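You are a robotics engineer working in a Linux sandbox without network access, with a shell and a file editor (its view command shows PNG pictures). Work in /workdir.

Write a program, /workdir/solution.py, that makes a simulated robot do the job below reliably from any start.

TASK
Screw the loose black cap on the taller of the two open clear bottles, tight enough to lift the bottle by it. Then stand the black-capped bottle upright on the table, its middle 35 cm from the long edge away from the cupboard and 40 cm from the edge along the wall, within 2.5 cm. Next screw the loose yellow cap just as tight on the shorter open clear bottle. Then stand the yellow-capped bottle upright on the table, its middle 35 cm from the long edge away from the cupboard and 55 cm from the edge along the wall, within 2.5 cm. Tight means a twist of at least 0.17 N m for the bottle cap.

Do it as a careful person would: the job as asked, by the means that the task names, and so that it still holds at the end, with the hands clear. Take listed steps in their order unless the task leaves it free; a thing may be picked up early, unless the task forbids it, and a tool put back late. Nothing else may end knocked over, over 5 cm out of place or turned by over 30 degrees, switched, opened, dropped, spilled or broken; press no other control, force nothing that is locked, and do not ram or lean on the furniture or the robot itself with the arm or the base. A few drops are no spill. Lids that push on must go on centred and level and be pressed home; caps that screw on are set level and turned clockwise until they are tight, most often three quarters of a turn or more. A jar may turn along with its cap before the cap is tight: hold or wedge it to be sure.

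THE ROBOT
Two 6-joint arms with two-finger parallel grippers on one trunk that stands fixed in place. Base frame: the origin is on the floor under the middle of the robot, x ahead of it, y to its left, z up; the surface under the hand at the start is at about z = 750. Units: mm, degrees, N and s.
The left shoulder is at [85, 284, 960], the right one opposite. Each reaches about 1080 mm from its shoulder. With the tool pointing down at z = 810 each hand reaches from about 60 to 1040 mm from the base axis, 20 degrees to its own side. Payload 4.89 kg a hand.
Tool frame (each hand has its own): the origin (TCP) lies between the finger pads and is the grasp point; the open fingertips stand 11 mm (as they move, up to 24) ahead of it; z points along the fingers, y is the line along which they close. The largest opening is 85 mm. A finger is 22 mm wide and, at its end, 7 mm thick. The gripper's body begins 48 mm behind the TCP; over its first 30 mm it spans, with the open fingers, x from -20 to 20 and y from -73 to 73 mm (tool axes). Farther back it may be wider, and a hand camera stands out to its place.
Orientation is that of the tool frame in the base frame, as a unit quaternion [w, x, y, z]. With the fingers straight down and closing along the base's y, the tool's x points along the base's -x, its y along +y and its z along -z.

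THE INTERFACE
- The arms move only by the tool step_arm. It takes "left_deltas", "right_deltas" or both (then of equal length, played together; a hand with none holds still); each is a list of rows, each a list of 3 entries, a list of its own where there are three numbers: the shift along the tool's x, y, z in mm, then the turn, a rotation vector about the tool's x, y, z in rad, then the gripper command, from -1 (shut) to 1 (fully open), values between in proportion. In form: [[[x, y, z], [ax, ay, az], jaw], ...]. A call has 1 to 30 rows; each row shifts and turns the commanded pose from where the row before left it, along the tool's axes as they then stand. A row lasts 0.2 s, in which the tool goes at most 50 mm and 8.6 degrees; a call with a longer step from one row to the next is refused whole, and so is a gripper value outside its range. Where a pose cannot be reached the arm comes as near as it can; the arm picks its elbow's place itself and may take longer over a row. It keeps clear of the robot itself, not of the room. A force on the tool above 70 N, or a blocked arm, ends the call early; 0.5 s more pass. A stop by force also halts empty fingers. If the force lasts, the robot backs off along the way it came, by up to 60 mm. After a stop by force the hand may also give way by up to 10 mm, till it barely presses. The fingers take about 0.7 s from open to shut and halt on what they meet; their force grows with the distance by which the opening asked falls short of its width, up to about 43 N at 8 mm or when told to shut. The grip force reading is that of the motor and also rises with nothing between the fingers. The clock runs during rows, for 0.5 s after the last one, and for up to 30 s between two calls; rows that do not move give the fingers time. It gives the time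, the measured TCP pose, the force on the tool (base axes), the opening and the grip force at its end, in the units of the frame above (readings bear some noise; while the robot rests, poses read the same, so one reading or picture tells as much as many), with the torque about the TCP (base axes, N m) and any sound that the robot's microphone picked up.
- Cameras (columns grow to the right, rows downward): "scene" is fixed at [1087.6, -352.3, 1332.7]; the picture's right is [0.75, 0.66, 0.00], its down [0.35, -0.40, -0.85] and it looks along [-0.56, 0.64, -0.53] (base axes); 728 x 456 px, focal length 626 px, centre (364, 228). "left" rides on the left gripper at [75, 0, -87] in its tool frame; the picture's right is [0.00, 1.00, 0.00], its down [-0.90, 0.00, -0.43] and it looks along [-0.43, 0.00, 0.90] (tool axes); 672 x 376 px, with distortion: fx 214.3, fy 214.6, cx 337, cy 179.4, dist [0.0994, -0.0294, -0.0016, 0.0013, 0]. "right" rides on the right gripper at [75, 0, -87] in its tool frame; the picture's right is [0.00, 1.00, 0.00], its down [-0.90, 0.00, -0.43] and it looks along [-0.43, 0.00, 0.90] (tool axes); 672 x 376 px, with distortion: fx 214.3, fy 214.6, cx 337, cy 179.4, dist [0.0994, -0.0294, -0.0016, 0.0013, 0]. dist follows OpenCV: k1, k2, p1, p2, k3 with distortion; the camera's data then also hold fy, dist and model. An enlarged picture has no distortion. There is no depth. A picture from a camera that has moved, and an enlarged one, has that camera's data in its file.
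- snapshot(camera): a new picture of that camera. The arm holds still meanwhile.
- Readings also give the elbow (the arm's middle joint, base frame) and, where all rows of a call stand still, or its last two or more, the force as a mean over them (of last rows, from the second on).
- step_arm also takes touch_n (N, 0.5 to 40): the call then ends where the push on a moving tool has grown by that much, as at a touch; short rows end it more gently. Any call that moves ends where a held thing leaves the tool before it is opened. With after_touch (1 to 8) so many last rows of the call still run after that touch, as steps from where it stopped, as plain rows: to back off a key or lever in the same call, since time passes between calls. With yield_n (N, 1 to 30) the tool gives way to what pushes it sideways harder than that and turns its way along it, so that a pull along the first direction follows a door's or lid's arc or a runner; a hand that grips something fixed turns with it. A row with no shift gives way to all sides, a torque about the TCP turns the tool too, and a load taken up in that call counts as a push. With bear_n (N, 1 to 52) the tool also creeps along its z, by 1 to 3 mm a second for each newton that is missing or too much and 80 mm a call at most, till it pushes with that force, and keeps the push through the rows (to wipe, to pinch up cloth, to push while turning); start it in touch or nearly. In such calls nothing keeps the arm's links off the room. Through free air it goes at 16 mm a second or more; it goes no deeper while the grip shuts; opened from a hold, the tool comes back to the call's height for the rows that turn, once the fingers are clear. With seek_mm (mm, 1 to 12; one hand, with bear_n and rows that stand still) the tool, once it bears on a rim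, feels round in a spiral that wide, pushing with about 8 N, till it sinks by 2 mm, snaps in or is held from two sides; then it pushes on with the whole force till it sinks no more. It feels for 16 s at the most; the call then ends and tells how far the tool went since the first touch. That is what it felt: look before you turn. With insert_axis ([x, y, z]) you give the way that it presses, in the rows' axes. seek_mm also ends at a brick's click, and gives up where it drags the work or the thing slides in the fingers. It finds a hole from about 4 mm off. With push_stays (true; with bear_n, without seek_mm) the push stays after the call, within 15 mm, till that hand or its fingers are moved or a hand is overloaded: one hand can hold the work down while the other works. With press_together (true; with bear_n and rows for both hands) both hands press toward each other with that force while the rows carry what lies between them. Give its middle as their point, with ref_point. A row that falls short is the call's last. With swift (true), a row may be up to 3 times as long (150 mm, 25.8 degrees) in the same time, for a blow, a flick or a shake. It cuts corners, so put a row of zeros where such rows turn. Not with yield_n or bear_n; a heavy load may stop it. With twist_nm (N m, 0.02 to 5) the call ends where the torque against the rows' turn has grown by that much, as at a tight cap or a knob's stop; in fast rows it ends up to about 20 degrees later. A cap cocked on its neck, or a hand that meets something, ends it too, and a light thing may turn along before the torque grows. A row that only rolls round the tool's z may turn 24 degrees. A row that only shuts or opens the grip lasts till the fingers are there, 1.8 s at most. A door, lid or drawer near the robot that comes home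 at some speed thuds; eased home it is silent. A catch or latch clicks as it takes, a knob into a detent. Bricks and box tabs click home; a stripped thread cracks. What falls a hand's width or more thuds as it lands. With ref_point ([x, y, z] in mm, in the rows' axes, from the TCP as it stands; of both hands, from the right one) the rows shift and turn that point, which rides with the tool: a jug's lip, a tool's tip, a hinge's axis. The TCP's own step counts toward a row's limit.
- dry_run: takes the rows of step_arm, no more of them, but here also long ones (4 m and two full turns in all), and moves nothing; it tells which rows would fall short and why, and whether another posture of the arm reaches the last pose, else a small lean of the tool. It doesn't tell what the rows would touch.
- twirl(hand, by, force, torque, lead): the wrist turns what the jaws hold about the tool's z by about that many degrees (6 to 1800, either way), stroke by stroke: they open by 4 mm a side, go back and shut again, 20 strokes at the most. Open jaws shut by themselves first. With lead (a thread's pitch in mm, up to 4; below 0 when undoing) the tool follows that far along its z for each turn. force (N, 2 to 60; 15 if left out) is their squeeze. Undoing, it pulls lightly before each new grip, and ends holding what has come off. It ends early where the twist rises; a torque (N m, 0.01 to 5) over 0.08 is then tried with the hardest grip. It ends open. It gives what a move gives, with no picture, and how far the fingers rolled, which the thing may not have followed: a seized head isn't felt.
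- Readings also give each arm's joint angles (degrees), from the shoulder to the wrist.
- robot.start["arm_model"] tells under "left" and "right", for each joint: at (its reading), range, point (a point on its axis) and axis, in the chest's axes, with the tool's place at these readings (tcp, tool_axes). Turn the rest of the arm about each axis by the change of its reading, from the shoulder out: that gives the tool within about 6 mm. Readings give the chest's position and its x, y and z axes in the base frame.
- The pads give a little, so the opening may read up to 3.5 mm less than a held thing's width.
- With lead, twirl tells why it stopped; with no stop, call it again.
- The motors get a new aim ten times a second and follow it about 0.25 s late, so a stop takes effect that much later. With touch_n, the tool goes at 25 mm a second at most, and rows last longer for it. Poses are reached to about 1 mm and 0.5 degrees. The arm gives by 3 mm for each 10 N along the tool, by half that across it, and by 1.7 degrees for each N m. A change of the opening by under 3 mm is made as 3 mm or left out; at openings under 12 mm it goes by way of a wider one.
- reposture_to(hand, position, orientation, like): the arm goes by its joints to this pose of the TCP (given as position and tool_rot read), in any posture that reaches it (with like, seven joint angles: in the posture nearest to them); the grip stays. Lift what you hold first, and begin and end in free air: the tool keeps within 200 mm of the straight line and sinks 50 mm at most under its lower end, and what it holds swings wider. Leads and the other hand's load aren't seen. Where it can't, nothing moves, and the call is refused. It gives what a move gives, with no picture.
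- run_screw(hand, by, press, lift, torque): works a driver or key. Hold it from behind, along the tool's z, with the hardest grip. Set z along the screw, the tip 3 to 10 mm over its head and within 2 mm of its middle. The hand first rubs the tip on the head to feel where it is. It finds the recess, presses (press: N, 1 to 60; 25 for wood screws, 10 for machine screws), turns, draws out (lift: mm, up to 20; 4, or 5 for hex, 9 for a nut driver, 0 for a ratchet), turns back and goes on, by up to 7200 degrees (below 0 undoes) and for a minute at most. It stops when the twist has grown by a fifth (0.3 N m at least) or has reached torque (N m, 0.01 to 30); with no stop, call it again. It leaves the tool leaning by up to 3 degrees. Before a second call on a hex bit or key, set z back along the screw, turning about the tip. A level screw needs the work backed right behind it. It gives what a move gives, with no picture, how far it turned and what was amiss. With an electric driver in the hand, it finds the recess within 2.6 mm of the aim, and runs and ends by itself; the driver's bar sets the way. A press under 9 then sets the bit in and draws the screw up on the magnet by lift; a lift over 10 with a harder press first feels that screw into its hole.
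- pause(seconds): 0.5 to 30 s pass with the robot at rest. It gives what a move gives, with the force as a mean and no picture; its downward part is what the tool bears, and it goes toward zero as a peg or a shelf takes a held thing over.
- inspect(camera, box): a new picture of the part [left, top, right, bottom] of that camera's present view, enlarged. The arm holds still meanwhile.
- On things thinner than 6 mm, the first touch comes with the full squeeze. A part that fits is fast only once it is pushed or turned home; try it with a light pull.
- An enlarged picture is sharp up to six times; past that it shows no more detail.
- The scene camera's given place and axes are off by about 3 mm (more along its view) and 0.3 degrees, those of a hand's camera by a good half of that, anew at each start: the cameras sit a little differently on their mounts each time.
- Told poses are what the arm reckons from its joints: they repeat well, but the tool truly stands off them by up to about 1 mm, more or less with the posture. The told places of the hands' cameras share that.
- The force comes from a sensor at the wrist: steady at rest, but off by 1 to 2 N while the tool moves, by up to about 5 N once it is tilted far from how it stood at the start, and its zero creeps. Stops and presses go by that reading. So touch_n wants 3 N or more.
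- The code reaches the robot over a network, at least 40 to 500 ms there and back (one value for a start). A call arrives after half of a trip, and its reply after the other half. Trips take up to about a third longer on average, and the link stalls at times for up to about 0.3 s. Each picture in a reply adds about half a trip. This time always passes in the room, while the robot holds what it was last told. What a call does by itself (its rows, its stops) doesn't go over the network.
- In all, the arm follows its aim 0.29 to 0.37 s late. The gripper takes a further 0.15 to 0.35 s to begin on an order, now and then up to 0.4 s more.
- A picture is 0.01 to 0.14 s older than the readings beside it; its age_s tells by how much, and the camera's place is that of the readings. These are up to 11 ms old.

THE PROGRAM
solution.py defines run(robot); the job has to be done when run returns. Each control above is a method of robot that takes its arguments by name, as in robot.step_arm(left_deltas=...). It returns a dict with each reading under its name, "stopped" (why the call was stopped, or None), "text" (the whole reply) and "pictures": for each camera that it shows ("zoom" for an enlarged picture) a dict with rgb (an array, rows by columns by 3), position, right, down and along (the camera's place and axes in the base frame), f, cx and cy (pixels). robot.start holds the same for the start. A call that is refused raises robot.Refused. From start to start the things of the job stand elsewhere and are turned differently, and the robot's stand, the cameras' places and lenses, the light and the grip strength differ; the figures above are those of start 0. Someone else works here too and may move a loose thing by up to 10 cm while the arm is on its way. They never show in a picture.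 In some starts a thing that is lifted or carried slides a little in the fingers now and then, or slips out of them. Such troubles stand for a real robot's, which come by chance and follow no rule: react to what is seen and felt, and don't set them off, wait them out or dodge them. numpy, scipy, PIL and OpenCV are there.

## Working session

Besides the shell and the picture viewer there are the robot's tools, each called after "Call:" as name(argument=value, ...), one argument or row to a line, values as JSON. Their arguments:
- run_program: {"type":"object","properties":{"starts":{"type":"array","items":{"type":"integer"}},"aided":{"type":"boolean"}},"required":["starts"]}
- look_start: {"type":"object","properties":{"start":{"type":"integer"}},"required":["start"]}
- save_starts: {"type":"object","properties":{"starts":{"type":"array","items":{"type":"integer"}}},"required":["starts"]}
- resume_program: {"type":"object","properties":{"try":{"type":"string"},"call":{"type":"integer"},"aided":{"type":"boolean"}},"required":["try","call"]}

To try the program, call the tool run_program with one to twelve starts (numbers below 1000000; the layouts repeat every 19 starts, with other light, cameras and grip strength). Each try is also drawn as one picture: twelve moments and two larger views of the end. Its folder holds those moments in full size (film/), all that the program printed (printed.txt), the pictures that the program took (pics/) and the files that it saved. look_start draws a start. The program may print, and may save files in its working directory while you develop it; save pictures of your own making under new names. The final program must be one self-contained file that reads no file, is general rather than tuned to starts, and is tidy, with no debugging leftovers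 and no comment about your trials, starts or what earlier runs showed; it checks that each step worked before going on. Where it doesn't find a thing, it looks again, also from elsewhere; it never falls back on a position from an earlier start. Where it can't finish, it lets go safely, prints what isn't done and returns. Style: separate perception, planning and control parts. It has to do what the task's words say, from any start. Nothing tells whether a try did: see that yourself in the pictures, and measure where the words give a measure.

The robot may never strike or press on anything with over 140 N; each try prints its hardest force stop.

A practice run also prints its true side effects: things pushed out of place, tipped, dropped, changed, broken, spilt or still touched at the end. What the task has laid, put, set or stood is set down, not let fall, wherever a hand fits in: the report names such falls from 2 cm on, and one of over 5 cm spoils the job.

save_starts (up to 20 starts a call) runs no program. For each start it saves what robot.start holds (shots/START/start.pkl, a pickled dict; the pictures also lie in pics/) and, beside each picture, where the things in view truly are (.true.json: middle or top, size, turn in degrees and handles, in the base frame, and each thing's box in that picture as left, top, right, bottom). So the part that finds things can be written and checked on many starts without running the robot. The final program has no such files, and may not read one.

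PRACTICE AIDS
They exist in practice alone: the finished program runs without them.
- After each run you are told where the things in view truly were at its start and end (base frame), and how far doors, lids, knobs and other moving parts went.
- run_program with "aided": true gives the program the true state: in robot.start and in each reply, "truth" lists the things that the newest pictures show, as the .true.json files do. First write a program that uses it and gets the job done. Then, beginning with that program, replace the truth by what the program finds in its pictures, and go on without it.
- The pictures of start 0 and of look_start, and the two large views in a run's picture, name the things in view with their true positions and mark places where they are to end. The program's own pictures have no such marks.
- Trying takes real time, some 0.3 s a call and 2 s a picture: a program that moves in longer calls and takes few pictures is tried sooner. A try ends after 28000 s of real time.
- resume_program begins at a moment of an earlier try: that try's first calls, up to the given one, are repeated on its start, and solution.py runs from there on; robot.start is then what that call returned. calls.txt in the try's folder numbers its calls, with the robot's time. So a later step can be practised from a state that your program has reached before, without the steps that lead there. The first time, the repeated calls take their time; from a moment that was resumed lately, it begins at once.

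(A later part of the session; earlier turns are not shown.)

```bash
        spots = (spot for spot in self.free_spots(layout, bottle) if apart(spot, xy) > 140)
        return next((spot for spot in spots if self.carry(layout, bottle, spot)), None)


'''
open(P,'w').write(s)
sub(T,'''    def spots(self, pitch):
        """A grid over the part of the table where both hands work."""
        return list(self.grid((60, 400), (200, 800), pitch).reshape(-1, 3)[:, :2])
''','''    def spots(self, pitch, nearest):
        """A grid over the part of the table where both hands work, by the summed distance to some points."""
        spots = self.grid((90, 400), (200, 800), pitch).reshape(-1, 3)[:, :2]
        return sorted(spots, key=lambda spot: sum(apart(spot, xy) for xy in nearest))
''')
EOF
cat > src/40_job.py <<'EOF'
ATTEMPTS = 40
PLACE_TOLERANCE = 14.0
SLIDE_TOLERANCE = 4.5       # a cap that sits this far off in the fingers still finds the neck
SNUG_TWIST = 0.15           # ends the free run of a cap
TIGHT_TWIST = 0.33
LEAST_TURN, MOST_TURN = 200.0, 900.0
PARKING = (np.array([540.0, -280.0, 980.0]), side_axes(50, 32))
LOOKOUTS = [(np.array(position, float), top_axes(heading, lean)) for position, heading, lean in (
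    ((600, 330, 1130), -15, 15), ((760, 0, 1130), 0, 10),
    ((660, 380, 1060), -45, 20), ((600, 20, 1060), 20, 20),
    ((800, 280, 1100), 0, 0), ((700, -40, 1080), 50, 15))]


class Job:
    """Does the steps in their order; after a setback it looks anew and goes on from what it sees."""

    def __init__(self, robot):
        link, self.planner = Link(robot), Planner(robot.start)
        self.top = Hand(link, "left", self.planner.top, 0.0)
        self.holder = Hand(link, "right", self.planner.holder, 220.0)
        hands = self.top, self.holder
        self.top_camera = Camera(link, "left", hands, self.top)
        self.holder_camera = Camera(link, "right", hands, self.holder)
        self.scene_camera = Camera(link, "scene", hands)
        self.bottles = bottles_of_the_job()
        self.layout = Layout(None, self.bottles)
        self.holder_turned = False

    def run(self):
        """Gives the steps that are not done."""
        for attempt in range(ATTEMPTS):
            try:
                self.clear_hands()
                self.survey(attempt)
                if all(bottle.placed for bottle in self.bottles):
                    return []
                self.work(attempt)
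            except Setback as setback:
                print(f"Looking again: {setback}.")
        with suppress(Setback):
            self.clear_hands()
        return ([f"screwing on the {bottle.cap.name}" for bottle in self.bottles if not bottle.tight]
                + [f"standing the {bottle.name} at its place" for bottle in self.bottles if not bottle.placed])

    def work(self, attempt):
        caps = self.layout.things(but=self.bottles)
        if caps and not self.top_camera.correction.any():
            self.calibrate(caps[-1 - attempt % len(caps)])
        for bottle in self.bottles:
            if not bottle.upright:
                self.right(bottle)
        for bottle in self.bottles:
            if not bottle.tight:
                self.screw_on(bottle)
            if not bottle.placed:
                self.stand(bottle)

    # Looking

    def survey(self, attempt):
        """Looks over the table with all cameras, each time from other places."""
        layout, first = self.layout, 2 * attempt % len(LOOKOUTS)
        self.top.move(*LOOKOUTS[first])
        self.park_holder()
        cameras = self.top_camera, self.holder_camera, self.scene_camera
        if layout.table is None:
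            layout.table = find_table([view for camera in cameras for view in (camera.first, camera.whole())])
        if layout.table is None:
            raise Setback("the table's edges were not found")
        outlooks = [camera.outlook(layout.table) for camera in cameras]
        self.top.move(*LOOKOUTS[first + 1])
        Survey(outlooks + [self.top_camera.outlook(layout.table)], layout).renew()
        for bottle in self.bottles:
            bottle.placed = (bottle.tight and bottle.present and bottle.upright
                             and apart(bottle.xy, layout.table.place(bottle.place)) < PLACE_TOLERANCE)
        for bottle in self.bottles:
            if not bottle.present:
                raise Setback(f"the {bottle.name} was not found")

    def calibrate(self, cap):
        """Finds how the left camera sits on its mount, by looking at a cap from several sides."""
        views = []
        for heading, beyond in (-80, 0), (0, -60), (0, 90), (80, 0):
            self.travel(on_table(cap.xy, 165) + beyond * direction(heading), top_axes(heading))
            views.append(self.top_camera.view_of(cap, 20))
        correction = camera_correction(views, cap.xy)
        if correction is None:
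            raise Setback(f"the {cap.name} was not seen at one place from all sides")
        self.top_camera.correction = correction

    def see(self, thing, views, reach=13.0):
        """Renews a thing's pose from close views, and gives its place."""
        if not thing.find(views, reach):
            thing.doubted.append(thing.xy)
            raise Setback(f"the {thing.name} is not where it was seen")
        return thing.xy

    def look_at(self, thing, camera=None):
        return self.see(thing, [(camera or self.top_camera).view_of(thing, 18)])

    def examine(self, thing):
        """Finds how a thing stands; one that lies or isn't plain to see is looked at from all sides."""
        views = []
        for pose in self.planner.lookouts(thing.xy):
            self.travel(*pose)
            views.append(self.top_camera.view_of(thing, 28))
            if thing.find(views, 24.0) and not thing.lying:
                return
        self.see(thing, views, 24.0)

    def see_neck(self, bottle, heading):
        """The middle of a held bottle's rim, from two sides."""
        views = []
        for part in (-0.5, 0.5):
            self.travel(on_table(bottle.xy, bottle.length + 65), top_axes(heading + part * STROKE))
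            views.append(self.top_camera.view_of(bottle, 6))
        return on_table(self.see(bottle, views, 8.0), bottle.length)

    def check_held_cap(self):
        """Makes sure that the cap still sits in the fingers about as it was taken."""
        top = self.top
        foot = top.position + CAP_DEPTH * top.axes[:, 2]
        view = self.top_camera.close_up(foot + CAP_HEIGHT / 2 * UP + 22 * BALL)
        fit, offset = find_held_cap(view, foot, top.axes)
        if not top.holds(CAP_RADIUS) or fit < HELD_CAP_SEEN or abs(offset) > SLIDE_TOLERANCE:
            raise Setback("the cap has slid in the fingers")

    # Getting about

    def room(self, *but):
        return Room.of(self.layout, but, self.holder.spheres())

    def travel(self, position, axes, lowest=TRAVEL_HEIGHT, clearance=CLEARANCE):
        """Takes the left hand up, across and down to a pose."""
        top = self.top
        height = self.planner.crossing_height(self.room(), top.width, top.pose, (position, axes), lowest, clearance)
        top.rise_to(height)
        top.move(raised(position, height), axes)
        if height > position[2] + 0.5:
            top.move(position, axes, stride=25)

    def park_holder(self):
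        if self.holder_turned:
            self.holder.move(*PARKING)
        else:
            self.holder.reposture(*PARKING, SIDE_POSTURE)
            self.holder_turned = True

    def clear_hands(self):
        """Opens both hands and takes them away from the things."""
        top, holder = self.top, self.holder
        if self.layout.clutter is None:
            return
        if top.position[2] < TABLE_Z + 160:
            top.open_to(max(top.width + 10, 46))
            top.shift(40 * UP, stride=12)
        self.travel(*LOOKOUTS[0])
        if holder.jaw == -1:
            holder.open_to(holder.width + 8)
            holder.open_to(holder.width + 24)
            holder.shift(-HOLD_BACK * direction(heading_of(holder.axes[:, 2])), stride=12)
        holder.rise_to(TABLE_Z + 200)
        self.park_holder()

    # Taking and putting

    def pick(self, thing, grip, radius, lift):
        """Takes a thing where it is this thick, looking twice on the way down, and lifts it."""
        top, axis = self.top, thing.axis
        top.set_opening(grip.opening)
        self.travel(*grip.pose(thing.xy, HOVER))
        top.move(*grip.pose(self.look_at(thing), 20 + radius), stride=25)
        self.look_at(thing)
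        if abs(thing.axis @ axis) < 0.95:
            raise Setback(f"the {thing.name} has turned")
        if top.feel(*grip.pose(thing.xy)):
            raise Setback(f"the fingers met the {thing.name} too early")
        top.grasp(radius, thing.name)
        thing.present = False
        top.shift(lift * UP, stride=lift / 3.5)

    def set_down(self, thing, position, axes):
        """Lowers the held thing until it stands, about at this pose of the hand, and leaves it."""
        top = self.top
        top.feel(position - 6 * UP, axes, force=3.5, stride=2)
        for wider in (8, 14):
            top.open_to(top.width + wider)
        top.shift(50 * UP, stride=12)
        thing.present = True

    @contextmanager
    def carrying(self, thing, grip):
        """If a carry goes wrong, sets the thing down below the hand or notes where it fell."""
        try:
            yield
        except Setback:
            thing.xy = (self.top.position - grip.offset)[:2]
            if self.top.width > NECK_RADIUS:
                self.set_down(thing, *grip.pose(thing.xy))
            raise

    def carry(self, bottle, target):
        """Lifts a bottle by its cap or its neck and stands it at a spot."""
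        plan = target is not None and self.planner.carry(self.layout, bottle, target)
        if not plan:
            raise Setback(f"no free way was found for the {bottle.name}")
        grip, path = plan
        self.pick(bottle, grip, CAP_RADIUS if bottle.capped else NECK_RADIUS, CARRY_LIFT)
        with self.carrying(bottle, grip):
            for xy in path[1:]:
                self.top.move(*grip.pose(xy, CARRY_LIFT), stride=14)
        bottle.xy = target
        self.set_down(bottle, *grip.pose(target))
        if apart(self.look_at(bottle), target) > 7:
            raise Setback(f"the {bottle.name} stands off its spot")

    def clear_spot(self, xy, reach, but):
        """Takes the standing bottles away from a place; tells whether there were any."""
        near = [bottle for bottle in self.bottles if bottle is not but and bottle.upright and apart(bottle.xy, xy) < reach]
        for bottle in near:
            bottle.placed = False
            self.carry(bottle, self.planner.spot_aside(self.layout, bottle, xy))
        return bool(near)

    def stand(self, bottle):
        goal = self.layout.table.place(bottle.place)
        self.clear_spot(goal, 70, but=bottle)
        self.carry(bottle, goal)
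        bottle.placed = True
        print(f"The {bottle.name} stands at its place.")

    def right(self, thing):
        """Turns a cap or a fallen bottle until it is seen to stand upright."""
        for _ in range(5):
            self.examine(thing)
            if thing.upright:
                return
            self.tip(thing)
        raise Setback(f"the {thing.name} does not stand upright")

    def tip(self, thing):
        """Puts a thing at a roomy spot and nearer to upright, or first makes room for that."""
        plan = self.planner.righting(self.room(thing), self.layout.table, thing)
        if plan:
            grip, (position, axes), moved = plan
            lift = thing.length / 2 + 10
            self.pick(thing, grip, thing.radius, lift)
            self.travel(position + lift * UP, axes, TABLE_Z, CLEARANCE + thing.length / 2)
            self.top.move(position + 10 * UP, axes, stride=10)
            thing.xy, thing.axis = moved.xy, moved.axis
            self.set_down(thing, position, axes)
        elif not self.clear_spot(thing.xy, 120, but=thing):
            raise Setback(f"the {thing.name} is out of reach")

    # Screwing a cap on

    def screw_on(self, bottle):
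        if not bottle.capped:
            self.ready_cap(bottle.cap)
        heading = self.ready_bottle(bottle)
        self.take_hold(bottle, heading)
        rim, axes = self.see_neck(bottle, heading), top_axes(heading + STROKE / 2)
        seat = rim + (CAP_DEPTH - SEAT_DEPTH) * UP
        if bottle.capped:
            self.reach_round_cap(seat, axes)
        else:
            self.seat_cap(bottle, rim, axes)
        if not self.turn_tight(bottle, seat, axes):
            self.unscrew(bottle, seat, heading)
            self.put_back(bottle.cap)
            raise Setback(f"the {bottle.cap.name} did not run true on its thread")
        bottle.tight = True
        self.clear_hands()
        print(f"The {bottle.cap.name} is tight.")

    def ready_cap(self, cap):
        """Sees to it that a loose cap stands on its open end where it can be taken."""
        if not cap.present:
            raise Setback(f"the {cap.name} was not found")
        self.right(cap)
        if self.planner.cap_grip(self.room(cap), cap) is None:
            self.tip(cap)
            self.right(cap)

    def ready_bottle(self, bottle):
        """Moves a bottle if it can't be capped where it is, or if that keeps failing; gives the heading to hold it."""
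        bottle.misses += 1
        heading = self.planner.hold(self.layout, bottle, bottle.xy)
        if heading is None or bottle.misses > 3:
            bottle.misses = 1
            self.carry(bottle, self.planner.spot_to_cap(self.layout, bottle))
            heading = self.planner.hold(self.layout, bottle, bottle.xy)
        if heading is None:
            raise Setback(f"there is no room to hold the {bottle.name}")
        return heading

    def take_hold(self, bottle, heading):
        """Holds a bottle from the side with the right hand."""
        holder, grip, back = self.holder, grip_from_side(bottle, heading), -HOLD_BACK * direction(heading)[:2]
        self.travel(*LOOKOUTS[0])
        holder.set_opening(grip.opening)
        holder.move(*grip.pose(bottle.xy + back, HOLD_RISE))
        before = self.look_at(bottle, self.holder_camera) + back
        holder.move(*grip.pose(before, 20), stride=25)
        holder.move(*grip.pose(before), stride=8)
        if holder.feel(*grip.pose(self.look_at(bottle, self.holder_camera)), force=6, stride=5):
            holder.move(*grip.pose(before), stride=8)
            raise Setback(f"the right hand met something at the {bottle.name}")
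        holder.grasp(bottle.radius, bottle.name)

    def seat_cap(self, bottle, rim, axes):
        """Fetches a cap, low over the table, and sets it level on the neck; puts it back if that fails."""
        top, cap, on_rim = self.top, bottle.cap, rim + CAP_DEPTH * UP
        grip = self.planner.cap_grip(self.room(cap), cap)
        if grip is None:
            raise Setback(f"there is no room to take the {cap.name}")
        try:
            self.pick(cap, grip, CAP_RADIUS, CARRY_LIFT)
            top.move(*self.planner.low_stretch(self.room(), top.width, top.pose, (on_rim, axes)), stride=30)
            self.travel(on_rim + 24 * UP, axes, lowest=TABLE_Z)
            top.move(on_rim + 7 * UP, axes, stride=10)
            self.check_held_cap()
            top.feel(on_rim - (SEAT_DEPTH + 6) * UP, axes, stride=2)
            if on_rim[2] - top.position[2] < SEAT_DEPTH - SLIDE_TOLERANCE:
                top.play([STILL] * 3, bear_n=6, seek_mm=5)
            if not top.holds(CAP_RADIUS) or abs(on_rim[2] - top.position[2] - SEAT_DEPTH) > SLIDE_TOLERANCE:
                raise Setback("the cap did not sink onto the neck")
        except Setback:
            if top.holds(CAP_RADIUS):
                self.put_back(cap)
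            elif not cap.present:
                bottle.misses = 0
            raise
        bottle.capped, bottle.turned = True, 0.0

    def put_back(self, cap):
        """Sets the held cap down where it came from."""
        self.top.shift(20 * UP, stride=6)
        grip = self.planner.cap_grip(self.room(), cap) or grip_from_above(bearing(self.top.axes)[0], 0)
        self.travel(*grip.pose(cap.xy, CARRY_LIFT), lowest=TABLE_Z)
        self.set_down(cap, *grip.pose(cap.xy))

    def reach_round_cap(self, seat, axes):
        """Brings the open fingers down beside a cap that sits on its neck."""
        self.top.set_opening(2 * CAP_RADIUS + 22)
        self.top.move(seat + 25 * UP, axes, stride=12)
        if self.top.feel(seat, axes):
            raise Setback("the fingers met the cap too early")

    def regrip(self, seat, axes):
        self.top.open_to(2 * CAP_RADIUS + 9)
        self.top.move(seat, axes)
        self.top.grasp(CAP_RADIUS, "cap")

    def turn_tight(self, bottle, seat, axes):
        """Turns a seated cap clockwise until it is tight; tells whether it got so after a likely turn."""
        top, snug = self.top, False
        while bottle.turned < MOST_TURN:
            self.regrip(seat, axes)
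            if not self.holder.holds(bottle.radius):
                raise Setback(f"the {bottle.name} is no longer held")
            start, zero = heading_of(top.axes[:, 1]), top.twist()
            tight = snug and self.press_home(zero)
            snug = not snug and self.run_down(zero)
            bottle.turned += wrapped(start - heading_of(top.axes[:, 1]))
            if tight:
                return bottle.turned > LEAST_TURN
        return False

    def run_down(self, zero):
        """One quick stroke; tells whether the cap began to resist."""
        step = UP * (THREAD_PITCH * 4 / 360 + 0.03), UP * np.radians(4)
        stopped = self.top.play([step] * int(STROKE / 4), twist_nm=SNUG_TWIST)
        return bool(stopped) or self.top.twist() - zero > 0.1

    def press_home(self, zero):
        """One slow stroke, with the twist read at rest; tells whether the cap got tight."""
        twists = []
        for _ in range(int(STROKE / 3)):
            self.top.play([(0 * UP, UP * np.radians(2))])
            twists.append(self.top.twist() - zero)
            if twists[-1] > TIGHT_TWIST:
                return True
        return np.median(twists[-8:]) > 0.22

    def unscrew(self, bottle, seat, heading):
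        """Turns a cap back until its thread is free, and keeps hold of it."""
        step = -UP * THREAD_PITCH * 4 / 360, -UP * np.radians(4)
        for _ in range(int(min(bottle.turned, 400) / STROKE) + 2):
            self.regrip(seat, top_axes(heading - STROKE / 2))
            self.top.play([step] * int(STROKE / 4))
        bottle.turned = 0.0
        if self.top.feel(self.top.position + 14 * UP, self.top.axes, force=8):
            raise Setback(f"the {bottle.cap.name} does not come off")
        bottle.capped = False


def run(robot):
    undone = Job(robot).run()
    print("Not done: " + "; ".join(undone) + "." if undone else "The job is done.")
EOF
python3 - <<'EOF'
def sub(path, old, new, count=1):
    s=open(path).read(); assert old in s,(path,old[:60]); open(path,'w').write(s.replace(old,new,count))
sub('/workdir/src/00_head.py','from contextlib import suppress','from contextlib import contextmanager, suppress')
sub('/workdir/src/30_ctrl.py','''    def view_of(self, foot, radius, height):
        """An enlarged view of an upright column."""
        return self.close_up(foot + radius * BALL[:, None] * [1, 1, 0.2] + np.array([[0], [height]]) * UP)
''','''    def view_of(self, thing, margin):
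        """An enlarged view of a thing and this much of the table round it, whichever way it lies."""
        radius, height = (thing.length / 2, 2 * thing.radius) if thing.lying else (thing.radius, thing.length)
        rims = on_table(thing.xy) + (radius + margin) * BALL[:, None] * [1, 1, 0.2]
        return self.close_up(rims + np.array([[0], [height]]) * UP)
''')
EOF
cat > dev/rec.py <<'EOF'


# ---- practice recorder (not part of the final program) ----
import pickle,builtins,sys,traceback
LOG=[]
def print(*a): LOG.append(' '.join(str(x) for x in a))
np.set_printoptions(precision=1,suppress=True)
def _where(depth=2):
    f=sys._getframe(depth); names=[]
    while f:
        if 'self' in f.f_locals and isinstance(f.f_locals['self'],Job): names.append(f.f_code.co_name)
        f=f.f_back
    return '<'.join(n for n in names if n not in('run','h','work','see','look_at'))
class Rec:
    def __init__(s,robot):
        s.robot=robot; s.Refused=robot.Refused; s.start=robot.start; s.meta=[]; s.n=0; s.last=robot.start; s.truth=None; s.calls=[]
    def __getattr__(s,name):
        def f(**k):
            s.n+=1; w=_where(); r=getattr(s.robot,name)(**k)
            if 'left_position' in r:
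                s.last=r
                ex=[l[:150] for l in r['text'].split('\n') if not l.startswith(('left_','right_','chest','time_s','left joints','right joints')) and 'as much as was asked' not in l and 'amount asked' not in l]
                if ex: print('  !',s.n,r['time_s'],w,name,ex,r['left_position'],r['left_gripper_width'],r['right_gripper_width'])
                s.calls.append((s.n,w,name,{a:b for a,b in k.items() if 'deltas' not in a},{a:b for a,b in r.items() if a.startswith(('left','right','time','stopped'))}))
            if r.get('truth'): s.truth=r['truth']
            for c,p in r.get('pictures',{}).items():
                s.meta.append(dict(n=s.n,tag=w,camera=k.get('camera'),kind=c,cam={a:b for a,b in p.items() if a!='rgb'},truth=r.get('truth'),read={a:b for a,b in s.last.items() if a.startswith(('left','right','time'))}))
            return r
        return f
REC=None
def _near(xy,names=None):
    c=[t for t in (REC.truth or []) if 'centre' in t and (t['name'] in names if names else True)]
    if not c: return ''
    t=min(c,key=lambda t:apart(t['centre'],xy)); return 'err %s z %s tilt %s'%(np.array(xy[:2])-t['centre'][:2],t['centre'][2],t.get('tilt'))
_fits=[]
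def _spy(name):
    g=globals()[name]
    def h(*a):
        r=g(*a); _fits.append(round(r[0],2)); return r
    globals()[name]=h
_spy('find_standing'); _spy('find_lying')
def _spy_find(cls,names):
    g=cls.find
    def h(self,views,reach):
        _fits.clear(); xy=self.xy; r=g(self,views,reach)
        hol='hollow %.2f %.2f'%(hollowness(views,self.middle,-self.axis),hollowness(views,self.middle,self.axis)) if cls is Cap else ''
        print('  ',REC.n,_where(),self.name,_fits,self.xy,'up' if self.upright else round(heading_of(self.axis)) if self.lying else 'down',hol,'moved',self.xy-xy,_near(self.xy,names)); return r
    cls.find=h
_spy_find(Cap,['bottle cap']); _spy_find(Bottle,['large travel bottle','small travel bottle'])
_cc=camera_correction
def camera_correction(*a):
    r=_cc(*a); print('  correction',r); return r
_settle=Survey.settle
def _settle2(self,thing,scores,least,ranks,height,shades):
    pk=(scores==ndimage.maximum_filter(scores,15))&(scores>least*.8)
    _settle(self,thing,scores,least,ranks,height,shades)
    print('     ',thing.name,'L' if thing.lying else '',thing.present and thing.xy,[(f[:2].round().astype(int).tolist(),round(float(s),2),self.colour(f+height*UP)[:3]) for s,f in sorted(zip(scores[pk],self.grid[pk]),key=lambda a:-a[0])[:4]])
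Survey.settle=_settle2
_ren=Survey.renew
def _renew(self):
    _ren(self); L=self.layout; print('  ',REC.n,'layout t',REC.last['time_s'],L.table.corner,round(L.table.heading,2),'capped',[bool(b.capped) for b in L.bottles],L.clutter.n)
Survey.renew=_renew
def _wrap(name,after):
    g=getattr(Job,name)
    def h(self,*a,**k):
        r=g(self,*a,**k); print('  ',REC.n,name,after(self,r,*a)); return r
    setattr(Job,name,h)
_wrap('seat_cap',lambda s,r,b,rim,*a:s.top.position-rim-CAP_DEPTH*UP)
_fh=find_held_cap
def find_held_cap(*a):
    r=_fh(*a); print('  ',REC.n,'held cap',np.array(r)*[100,1]); return r
_wrap('run_down',lambda s,r,z:(r,float(round(s.top.reading('torque')[2]-z,2)),s.top.reading('wrist_force')))
_wrap('press_home',lambda s,r,z:(r,float(round(s.top.reading('torque')[2]-z,2)),s.top.reading('wrist_force')))
_wrap('turn_tight',lambda s,r,b,*a:(r,round(b.turned)))
_rt=Planner.righting
def _righting(self,room,table,thing):
    r=_rt(self,room,table,thing); print('   righting',thing.name,r and (bearing(r[0].axes),bearing(r[1][1]),r[2].xy,r[2].axis)); return r
Planner.righting=_righting
_run=run
def run(robot):
    global REC
    REC=Rec(robot)
    try: globals().get('experiment',_run)(REC)
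    except Exception: print('CRASH',traceback.format_exc())
    finally:
        open('log.txt','w').write('\n'.join(LOG)+'\n'); builtins.print([l.replace('Looking again: ','')[:100] for l in LOG if l.startswith(('Looking','Not done','The job','CRASH'))][-6:],REC.last['time_s'])
        pickle.dump(REC.meta,open('meta.pkl','wb')); pickle.dump(REC.calls,open('calls.pkl','wb'))
EOF
cat > dev/t_plan.py <<'EOF'
from ld import *
def layout_of(i):
    s=load(i); T=truth(i); P=Planner(s)
    g=lambda n:[np.array(t['centre'][:2]) for t in T if t['name']==n and (n!='bottle cap' or t['centre'][2]<770)]
    caps=sorted(g('bottle cap'),key=lambda c:-c[1]); bots=[g('large travel bottle')[0],g('small travel bottle')[0]]
    table=Table(caps[0]+[-120,370],0.)
    jar=np.array([on_table(table.place((360+a,800+b)),z) for a in range(-30,31,10) for b in range(-30,31,10) for z in range(8,60,10)])
    L=Layout(table,bottles_of_the_job(),cKDTree(jar))
    for b,xy,c in zip(L.bottles,bots,caps): b.xy,b.cap.xy=xy,c; b.present=b.cap.present=True
    return P,L
def one(i):
    P,L=layout_of(i); out=[]; table=L.table
    for b in L.bottles:
        t0=time.time(); h=P.hold(L,b,b.xy)
        if h is None:
            o=b.xy; b.xy=P.spot_to_cap(L,b); out.append(f'{o-table.corner}->{b.xy-table.corner}'); h=P.hold(L,b,b.xy)
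        b.cap.present=False; b.capped=True
        goal=table.place(b.place); c=P.carry(L,b,goal); b.xy=goal
        out.append('H %.0f carry %s n%d t%.1f |'%(h,bearing(c[0].axes).round(),len(c[1]),time.time()-t0))
    return ' '.join([str(i),str(table.corner.round())]+out)
if __name__=='__main__':
    from multiprocessing import Pool
    print(*Pool().map(one,range(19)),sep='\n')
EOF
./mk.sh dev/rec.py; cd dev; python3 t_plan.py | grep -e '->'
cat > t_right.py <<'EOF'
from t_plan import *
def one(i):
    rng=np.random.default_rng(i); P,L=layout_of(i); out=[]
    parked=(np.array([540.0, -280.0, 980.0]), side_axes(50, 32)); H=np.vstack([hand_spheres(*parked,85),P.holder.links(P.holder.solve(*parked,SIDE_POSTURE))])
    for k in range(12):
        P,L=layout_of(i); b=L.bottles[k%2]; t=b if k>=8 else b.cap
        while True:
            t.xy=L.table.place((rng.uniform(30,430),rng.uniform(250,760))); t.axis=-UP if k<3 else direction(rng.uniform(-180,180))
            if Room.of(L,[t]).gaps(np.array([(c[0],c[1],760,c[2]) for c in t.columns()]))[0]>0: break
        o=t.xy-L.table.corner; a=heading_of(t.axis); n=0; t0=time.time()
        while not t.upright and n<5:
            r=P.righting(Room.of(L,[t],H),L.table,t); n+=1
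            if r is None: n=-n; break
            t.xy,t.axis=r[2].xy,r[2].axis
        out.append((n,t.name,o.round().tolist(),round(a),round(min(apart(t.xy,x.xy) for x in L.bottles if x is not t)),L.table.corner.tolist(),round(time.time()-t0)))
    return out
if __name__=='__main__':
    from multiprocessing import Pool
    import collections
    R=sum(Pool().map(one,range(19)),[]); print(collections.Counter(r[0] for r in R),max(r[-1] for r in R)); print(*[r for r in R if r[0]<0 or r[0]>3],sep='\n')
EOF
time python3 t_right.py
```

```text
1560 solution.py
0 [530. 650.] [ 323. -431.]->[ 180. -470.] H 23 carry [-15.   0.] n2 t2.5 | H 43 carry [-15.  10.] n2 t0.2 |
2 [530. 650.] [ 164. -431.]->[ 180. -470.] H 73 carry [-15.   0.] n2 t0.6 | H 41 carry [-15.  10.] n2 t0.2 |
3 [530. 600.] [ 171. -425.]->[ 210. -440.] H 70 carry [-15.   0.] n2 t0.7 | [ 299. -673.]->[ 270. -620.] H 38 carry [-30.  10.] n2 t0.6 |
4 [580. 650.] [ 303. -416.]->[ 240. -470.] H 48 carry [-15.  10.] n2 t1.6 | [ 297. -599.]->[ 270. -560.] H 43 carry [-15.  20.] n2 t0.8 |
8 [580. 600.] H 57 carry [-15.  10.] n2 t0.1 | [ 209. -689.]->[ 210. -650.] H 37 carry [-30.  20.] n2 t0.6 |
10 [530. 600.] [ 220. -435.]->[ 270. -380.] H 51 carry [-15.   0.] n2 t0.8 | H 42 carry [-30.  10.] n2 t0.1 |
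14 [530. 600.] [ 251. -470.]->[ 270. -620.] H 48 carry [-15.   0.] n2 t2.5 | H 64 carry [-30.  10.] n2 t0.2 |
15 [580. 650.] H 47 carry [-15.  10.] n2 t0.2 | [ 260. -691.]->[ 240. -650.] H 39 carry [-15.  20.] n2 t0.7 |
16 [530. 600.] [ 188. -404.]->[ 270. -380.] H 51 carry [-15.   0.] n2 t1.0 | H 37 carry [-30.  10.] n2 t0.1 |
18 [530. 650.] [ 292. -410.]->[ 300. -440.] H 49 carry [-15.   0.] n2 t0.3 | H 40 carry [-15.  10.] n2 t0.2 |
Counter({2: 118, 1: 74, -1: 33, 5: 3}) 2
(-1, 'black cap', [404.0, -666.0], -179, 223, [530.0, 650.0], 1)
(-1, 'shorter bottle', [422.0, -600.0], 54, 196, [530.0, 650.0], 0)
(5, 'yellow cap', [162.0, -652.0], -71, 209, [480.0, 600.0], 0)
(-1, 'taller bottle', [415.0, -620.0], 15, 94, [480.0, 600.0], 0)
(-1, 'shorter bottle', [141.0, -332.0], 169, 161, [480.0, 600.0], 0)
(-1, 'shorter bottle', [387.0, -548.0], -10, 249, [530.0, 600.0], 0)
(-1, 'taller bottle', [407.0, -589.0], -132, 111, [580.0, 650.0], 1)
(-1, 'taller bottle', [413.0, -428.0], -99, 206, [580.0, 650.0], 0)
(-1, 'taller bottle', [388.0, -695.0], -173, 113, [480.0, 600.0], 1)
(-1, 'yellow cap', [361.0, -650.0], -163, 96, [530.0, 600.0], 1)
(-1, 'shorter bottle', [246.0, -745.0], -81, 328, [530.0, 600.0], 0)
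(-1, 'black cap', [251.0, -758.0], 105, 142, [530.0, 600.0], 1)
(5, 'yellow cap', [279.0, -754.0], -102, 182, [530.0, 600.0], 1)
(-1, 'shorter bottle', [397.0, -571.0], 5, 202, [530.0, 600.0], 0)
(-1, 'black cap', [316.0, -717.0], -180, 57, [530.0, 650.0], 1)
(-1, 'yellow cap', [374.0, -718.0], -170, 107, [530.0, 650.0], 1)
(-1, 'yellow cap', [383.0, -716.0], 75, 115, [530.0, 650.0], 1)
(-1, 'yellow cap', [306.0, -679.0], -27, 121, [530.0, 600.0], 1)
(-1, 'black cap', [413.0, -671.0], -58, 186, [530.0, 600.0], 2)
(5, 'yellow cap', [86.0, -712.0], -99, 168, [530.0, 600.0], 1)
(-1, 'shorter bottle', [85.0, -377.0], -42, 147, [530.0, 600.0], 0)
(-1, 'yellow cap', [345.0, -592.0], 4, 61, [530.0, 650.0], 1)
(-1, 'taller bottle', [171.0, -552.0], -95, 117, [530.0, 650.0], 0)
(-1, 'shorter bottle', [351.0, -692.0], -134, 275, [530.0, 650.0], 0)
(-1, 'shorter bottle', [388.0, -469.0], -127, 127, [530.0, 650.0], 0)
(-1, 'yellow cap', [409.0, -721.0], 137, 170, [530.0, 650.0], 1)
(-1, 'taller bottle', [270.0, -743.0], -138, 91, [530.0, 600.0], 1)
(-1, 'shorter bottle', [401.0, -634.0], 172, 222, [530.0, 600.0], 0)
(-1, 'black cap', [420.0, -649.0], 124, 166, [580.0, 650.0], 2)
(-1, 'yellow cap', [252.0, -730.0], -173, 40, [580.0, 650.0], 1)
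(-1, 'black cap', [386.0, -449.0], -97, 155, [580.0, 650.0], 1)
(-1, 'yellow cap', [244.0, -732.0], -61, 44, [580.0, 650.0], 1)
(-1, 'yellow cap', [380.0, -686.0], -164, 203, [530.0, 600.0], 0)
(-1, 'black cap', [424.0, -588.0], -121, 267, [530.0, 600.0], 0)
(-1, 'shorter bottle', [398.0, -666.0], -36, 318, [530.0, 600.0], 0)
(-1, 'yellow cap', [393.0, -703.0], 161, 141, [530.0, 650.0], 1)
real	0m44.817s
user	1m24.875s
sys	0m0.321s
```

```bash
cd /workdir && ls src dev runs && wc -l src/*.py && cat mk.sh
```

```text
dev:
a.png
b.png
base.py
e1.py
e2.py
e3.py
e4.py
e5.py
job_aided.py
ld.py
m_left0.png
m_left1.png
m_right0.png
m_right1.png
m_scene0.png
m_scene1.png
rec.py
src_v1
src_v2
t_arm.py
t_capped.py
t_close.py
t_clutter.py
t_fallen.py
t_fallen2.py
t_glass.py
t_held.py
t_holdmap.py
t_plan.py
t_pose.py
t_right.py
t_survey0.py
t_survey1.py
t_table0.py
util.py
v_sel.py
v_survey.py
v_tag.py

runs:
002_start0
003_start0
004_start0
005_start0
006_start1
006_start2
007_start0
007_start10
007_start13
007_start3
007_start4
007_start5
007_start7
007_start8
008_start105
008_start111
008_start116
008_start120
009_start111
010_start120
010_start121
010_start122
010_start123
010_start124
010_start125
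010_start126
010_start127
010_start128
010_start129
010_start130
010_start131
011_start122
011_start126
011_start131

src:
00_head.py
05_match.py
10_table.py
20_plan.py
30_ctrl.py
40_job.py
   75 src/00_head.py
  335 src/05_match.py
  177 src/10_table.py
  329 src/20_plan.py
  157 src/30_ctrl.py
  400 src/40_job.py
 1473 total
#!/bin/sh
cd /workdir; cat src/*.py > solution.py; [ -n "$1" ] && cat "$@" >> solution.py; python3 -m py_compile solution.py && wc -l solution.py
```

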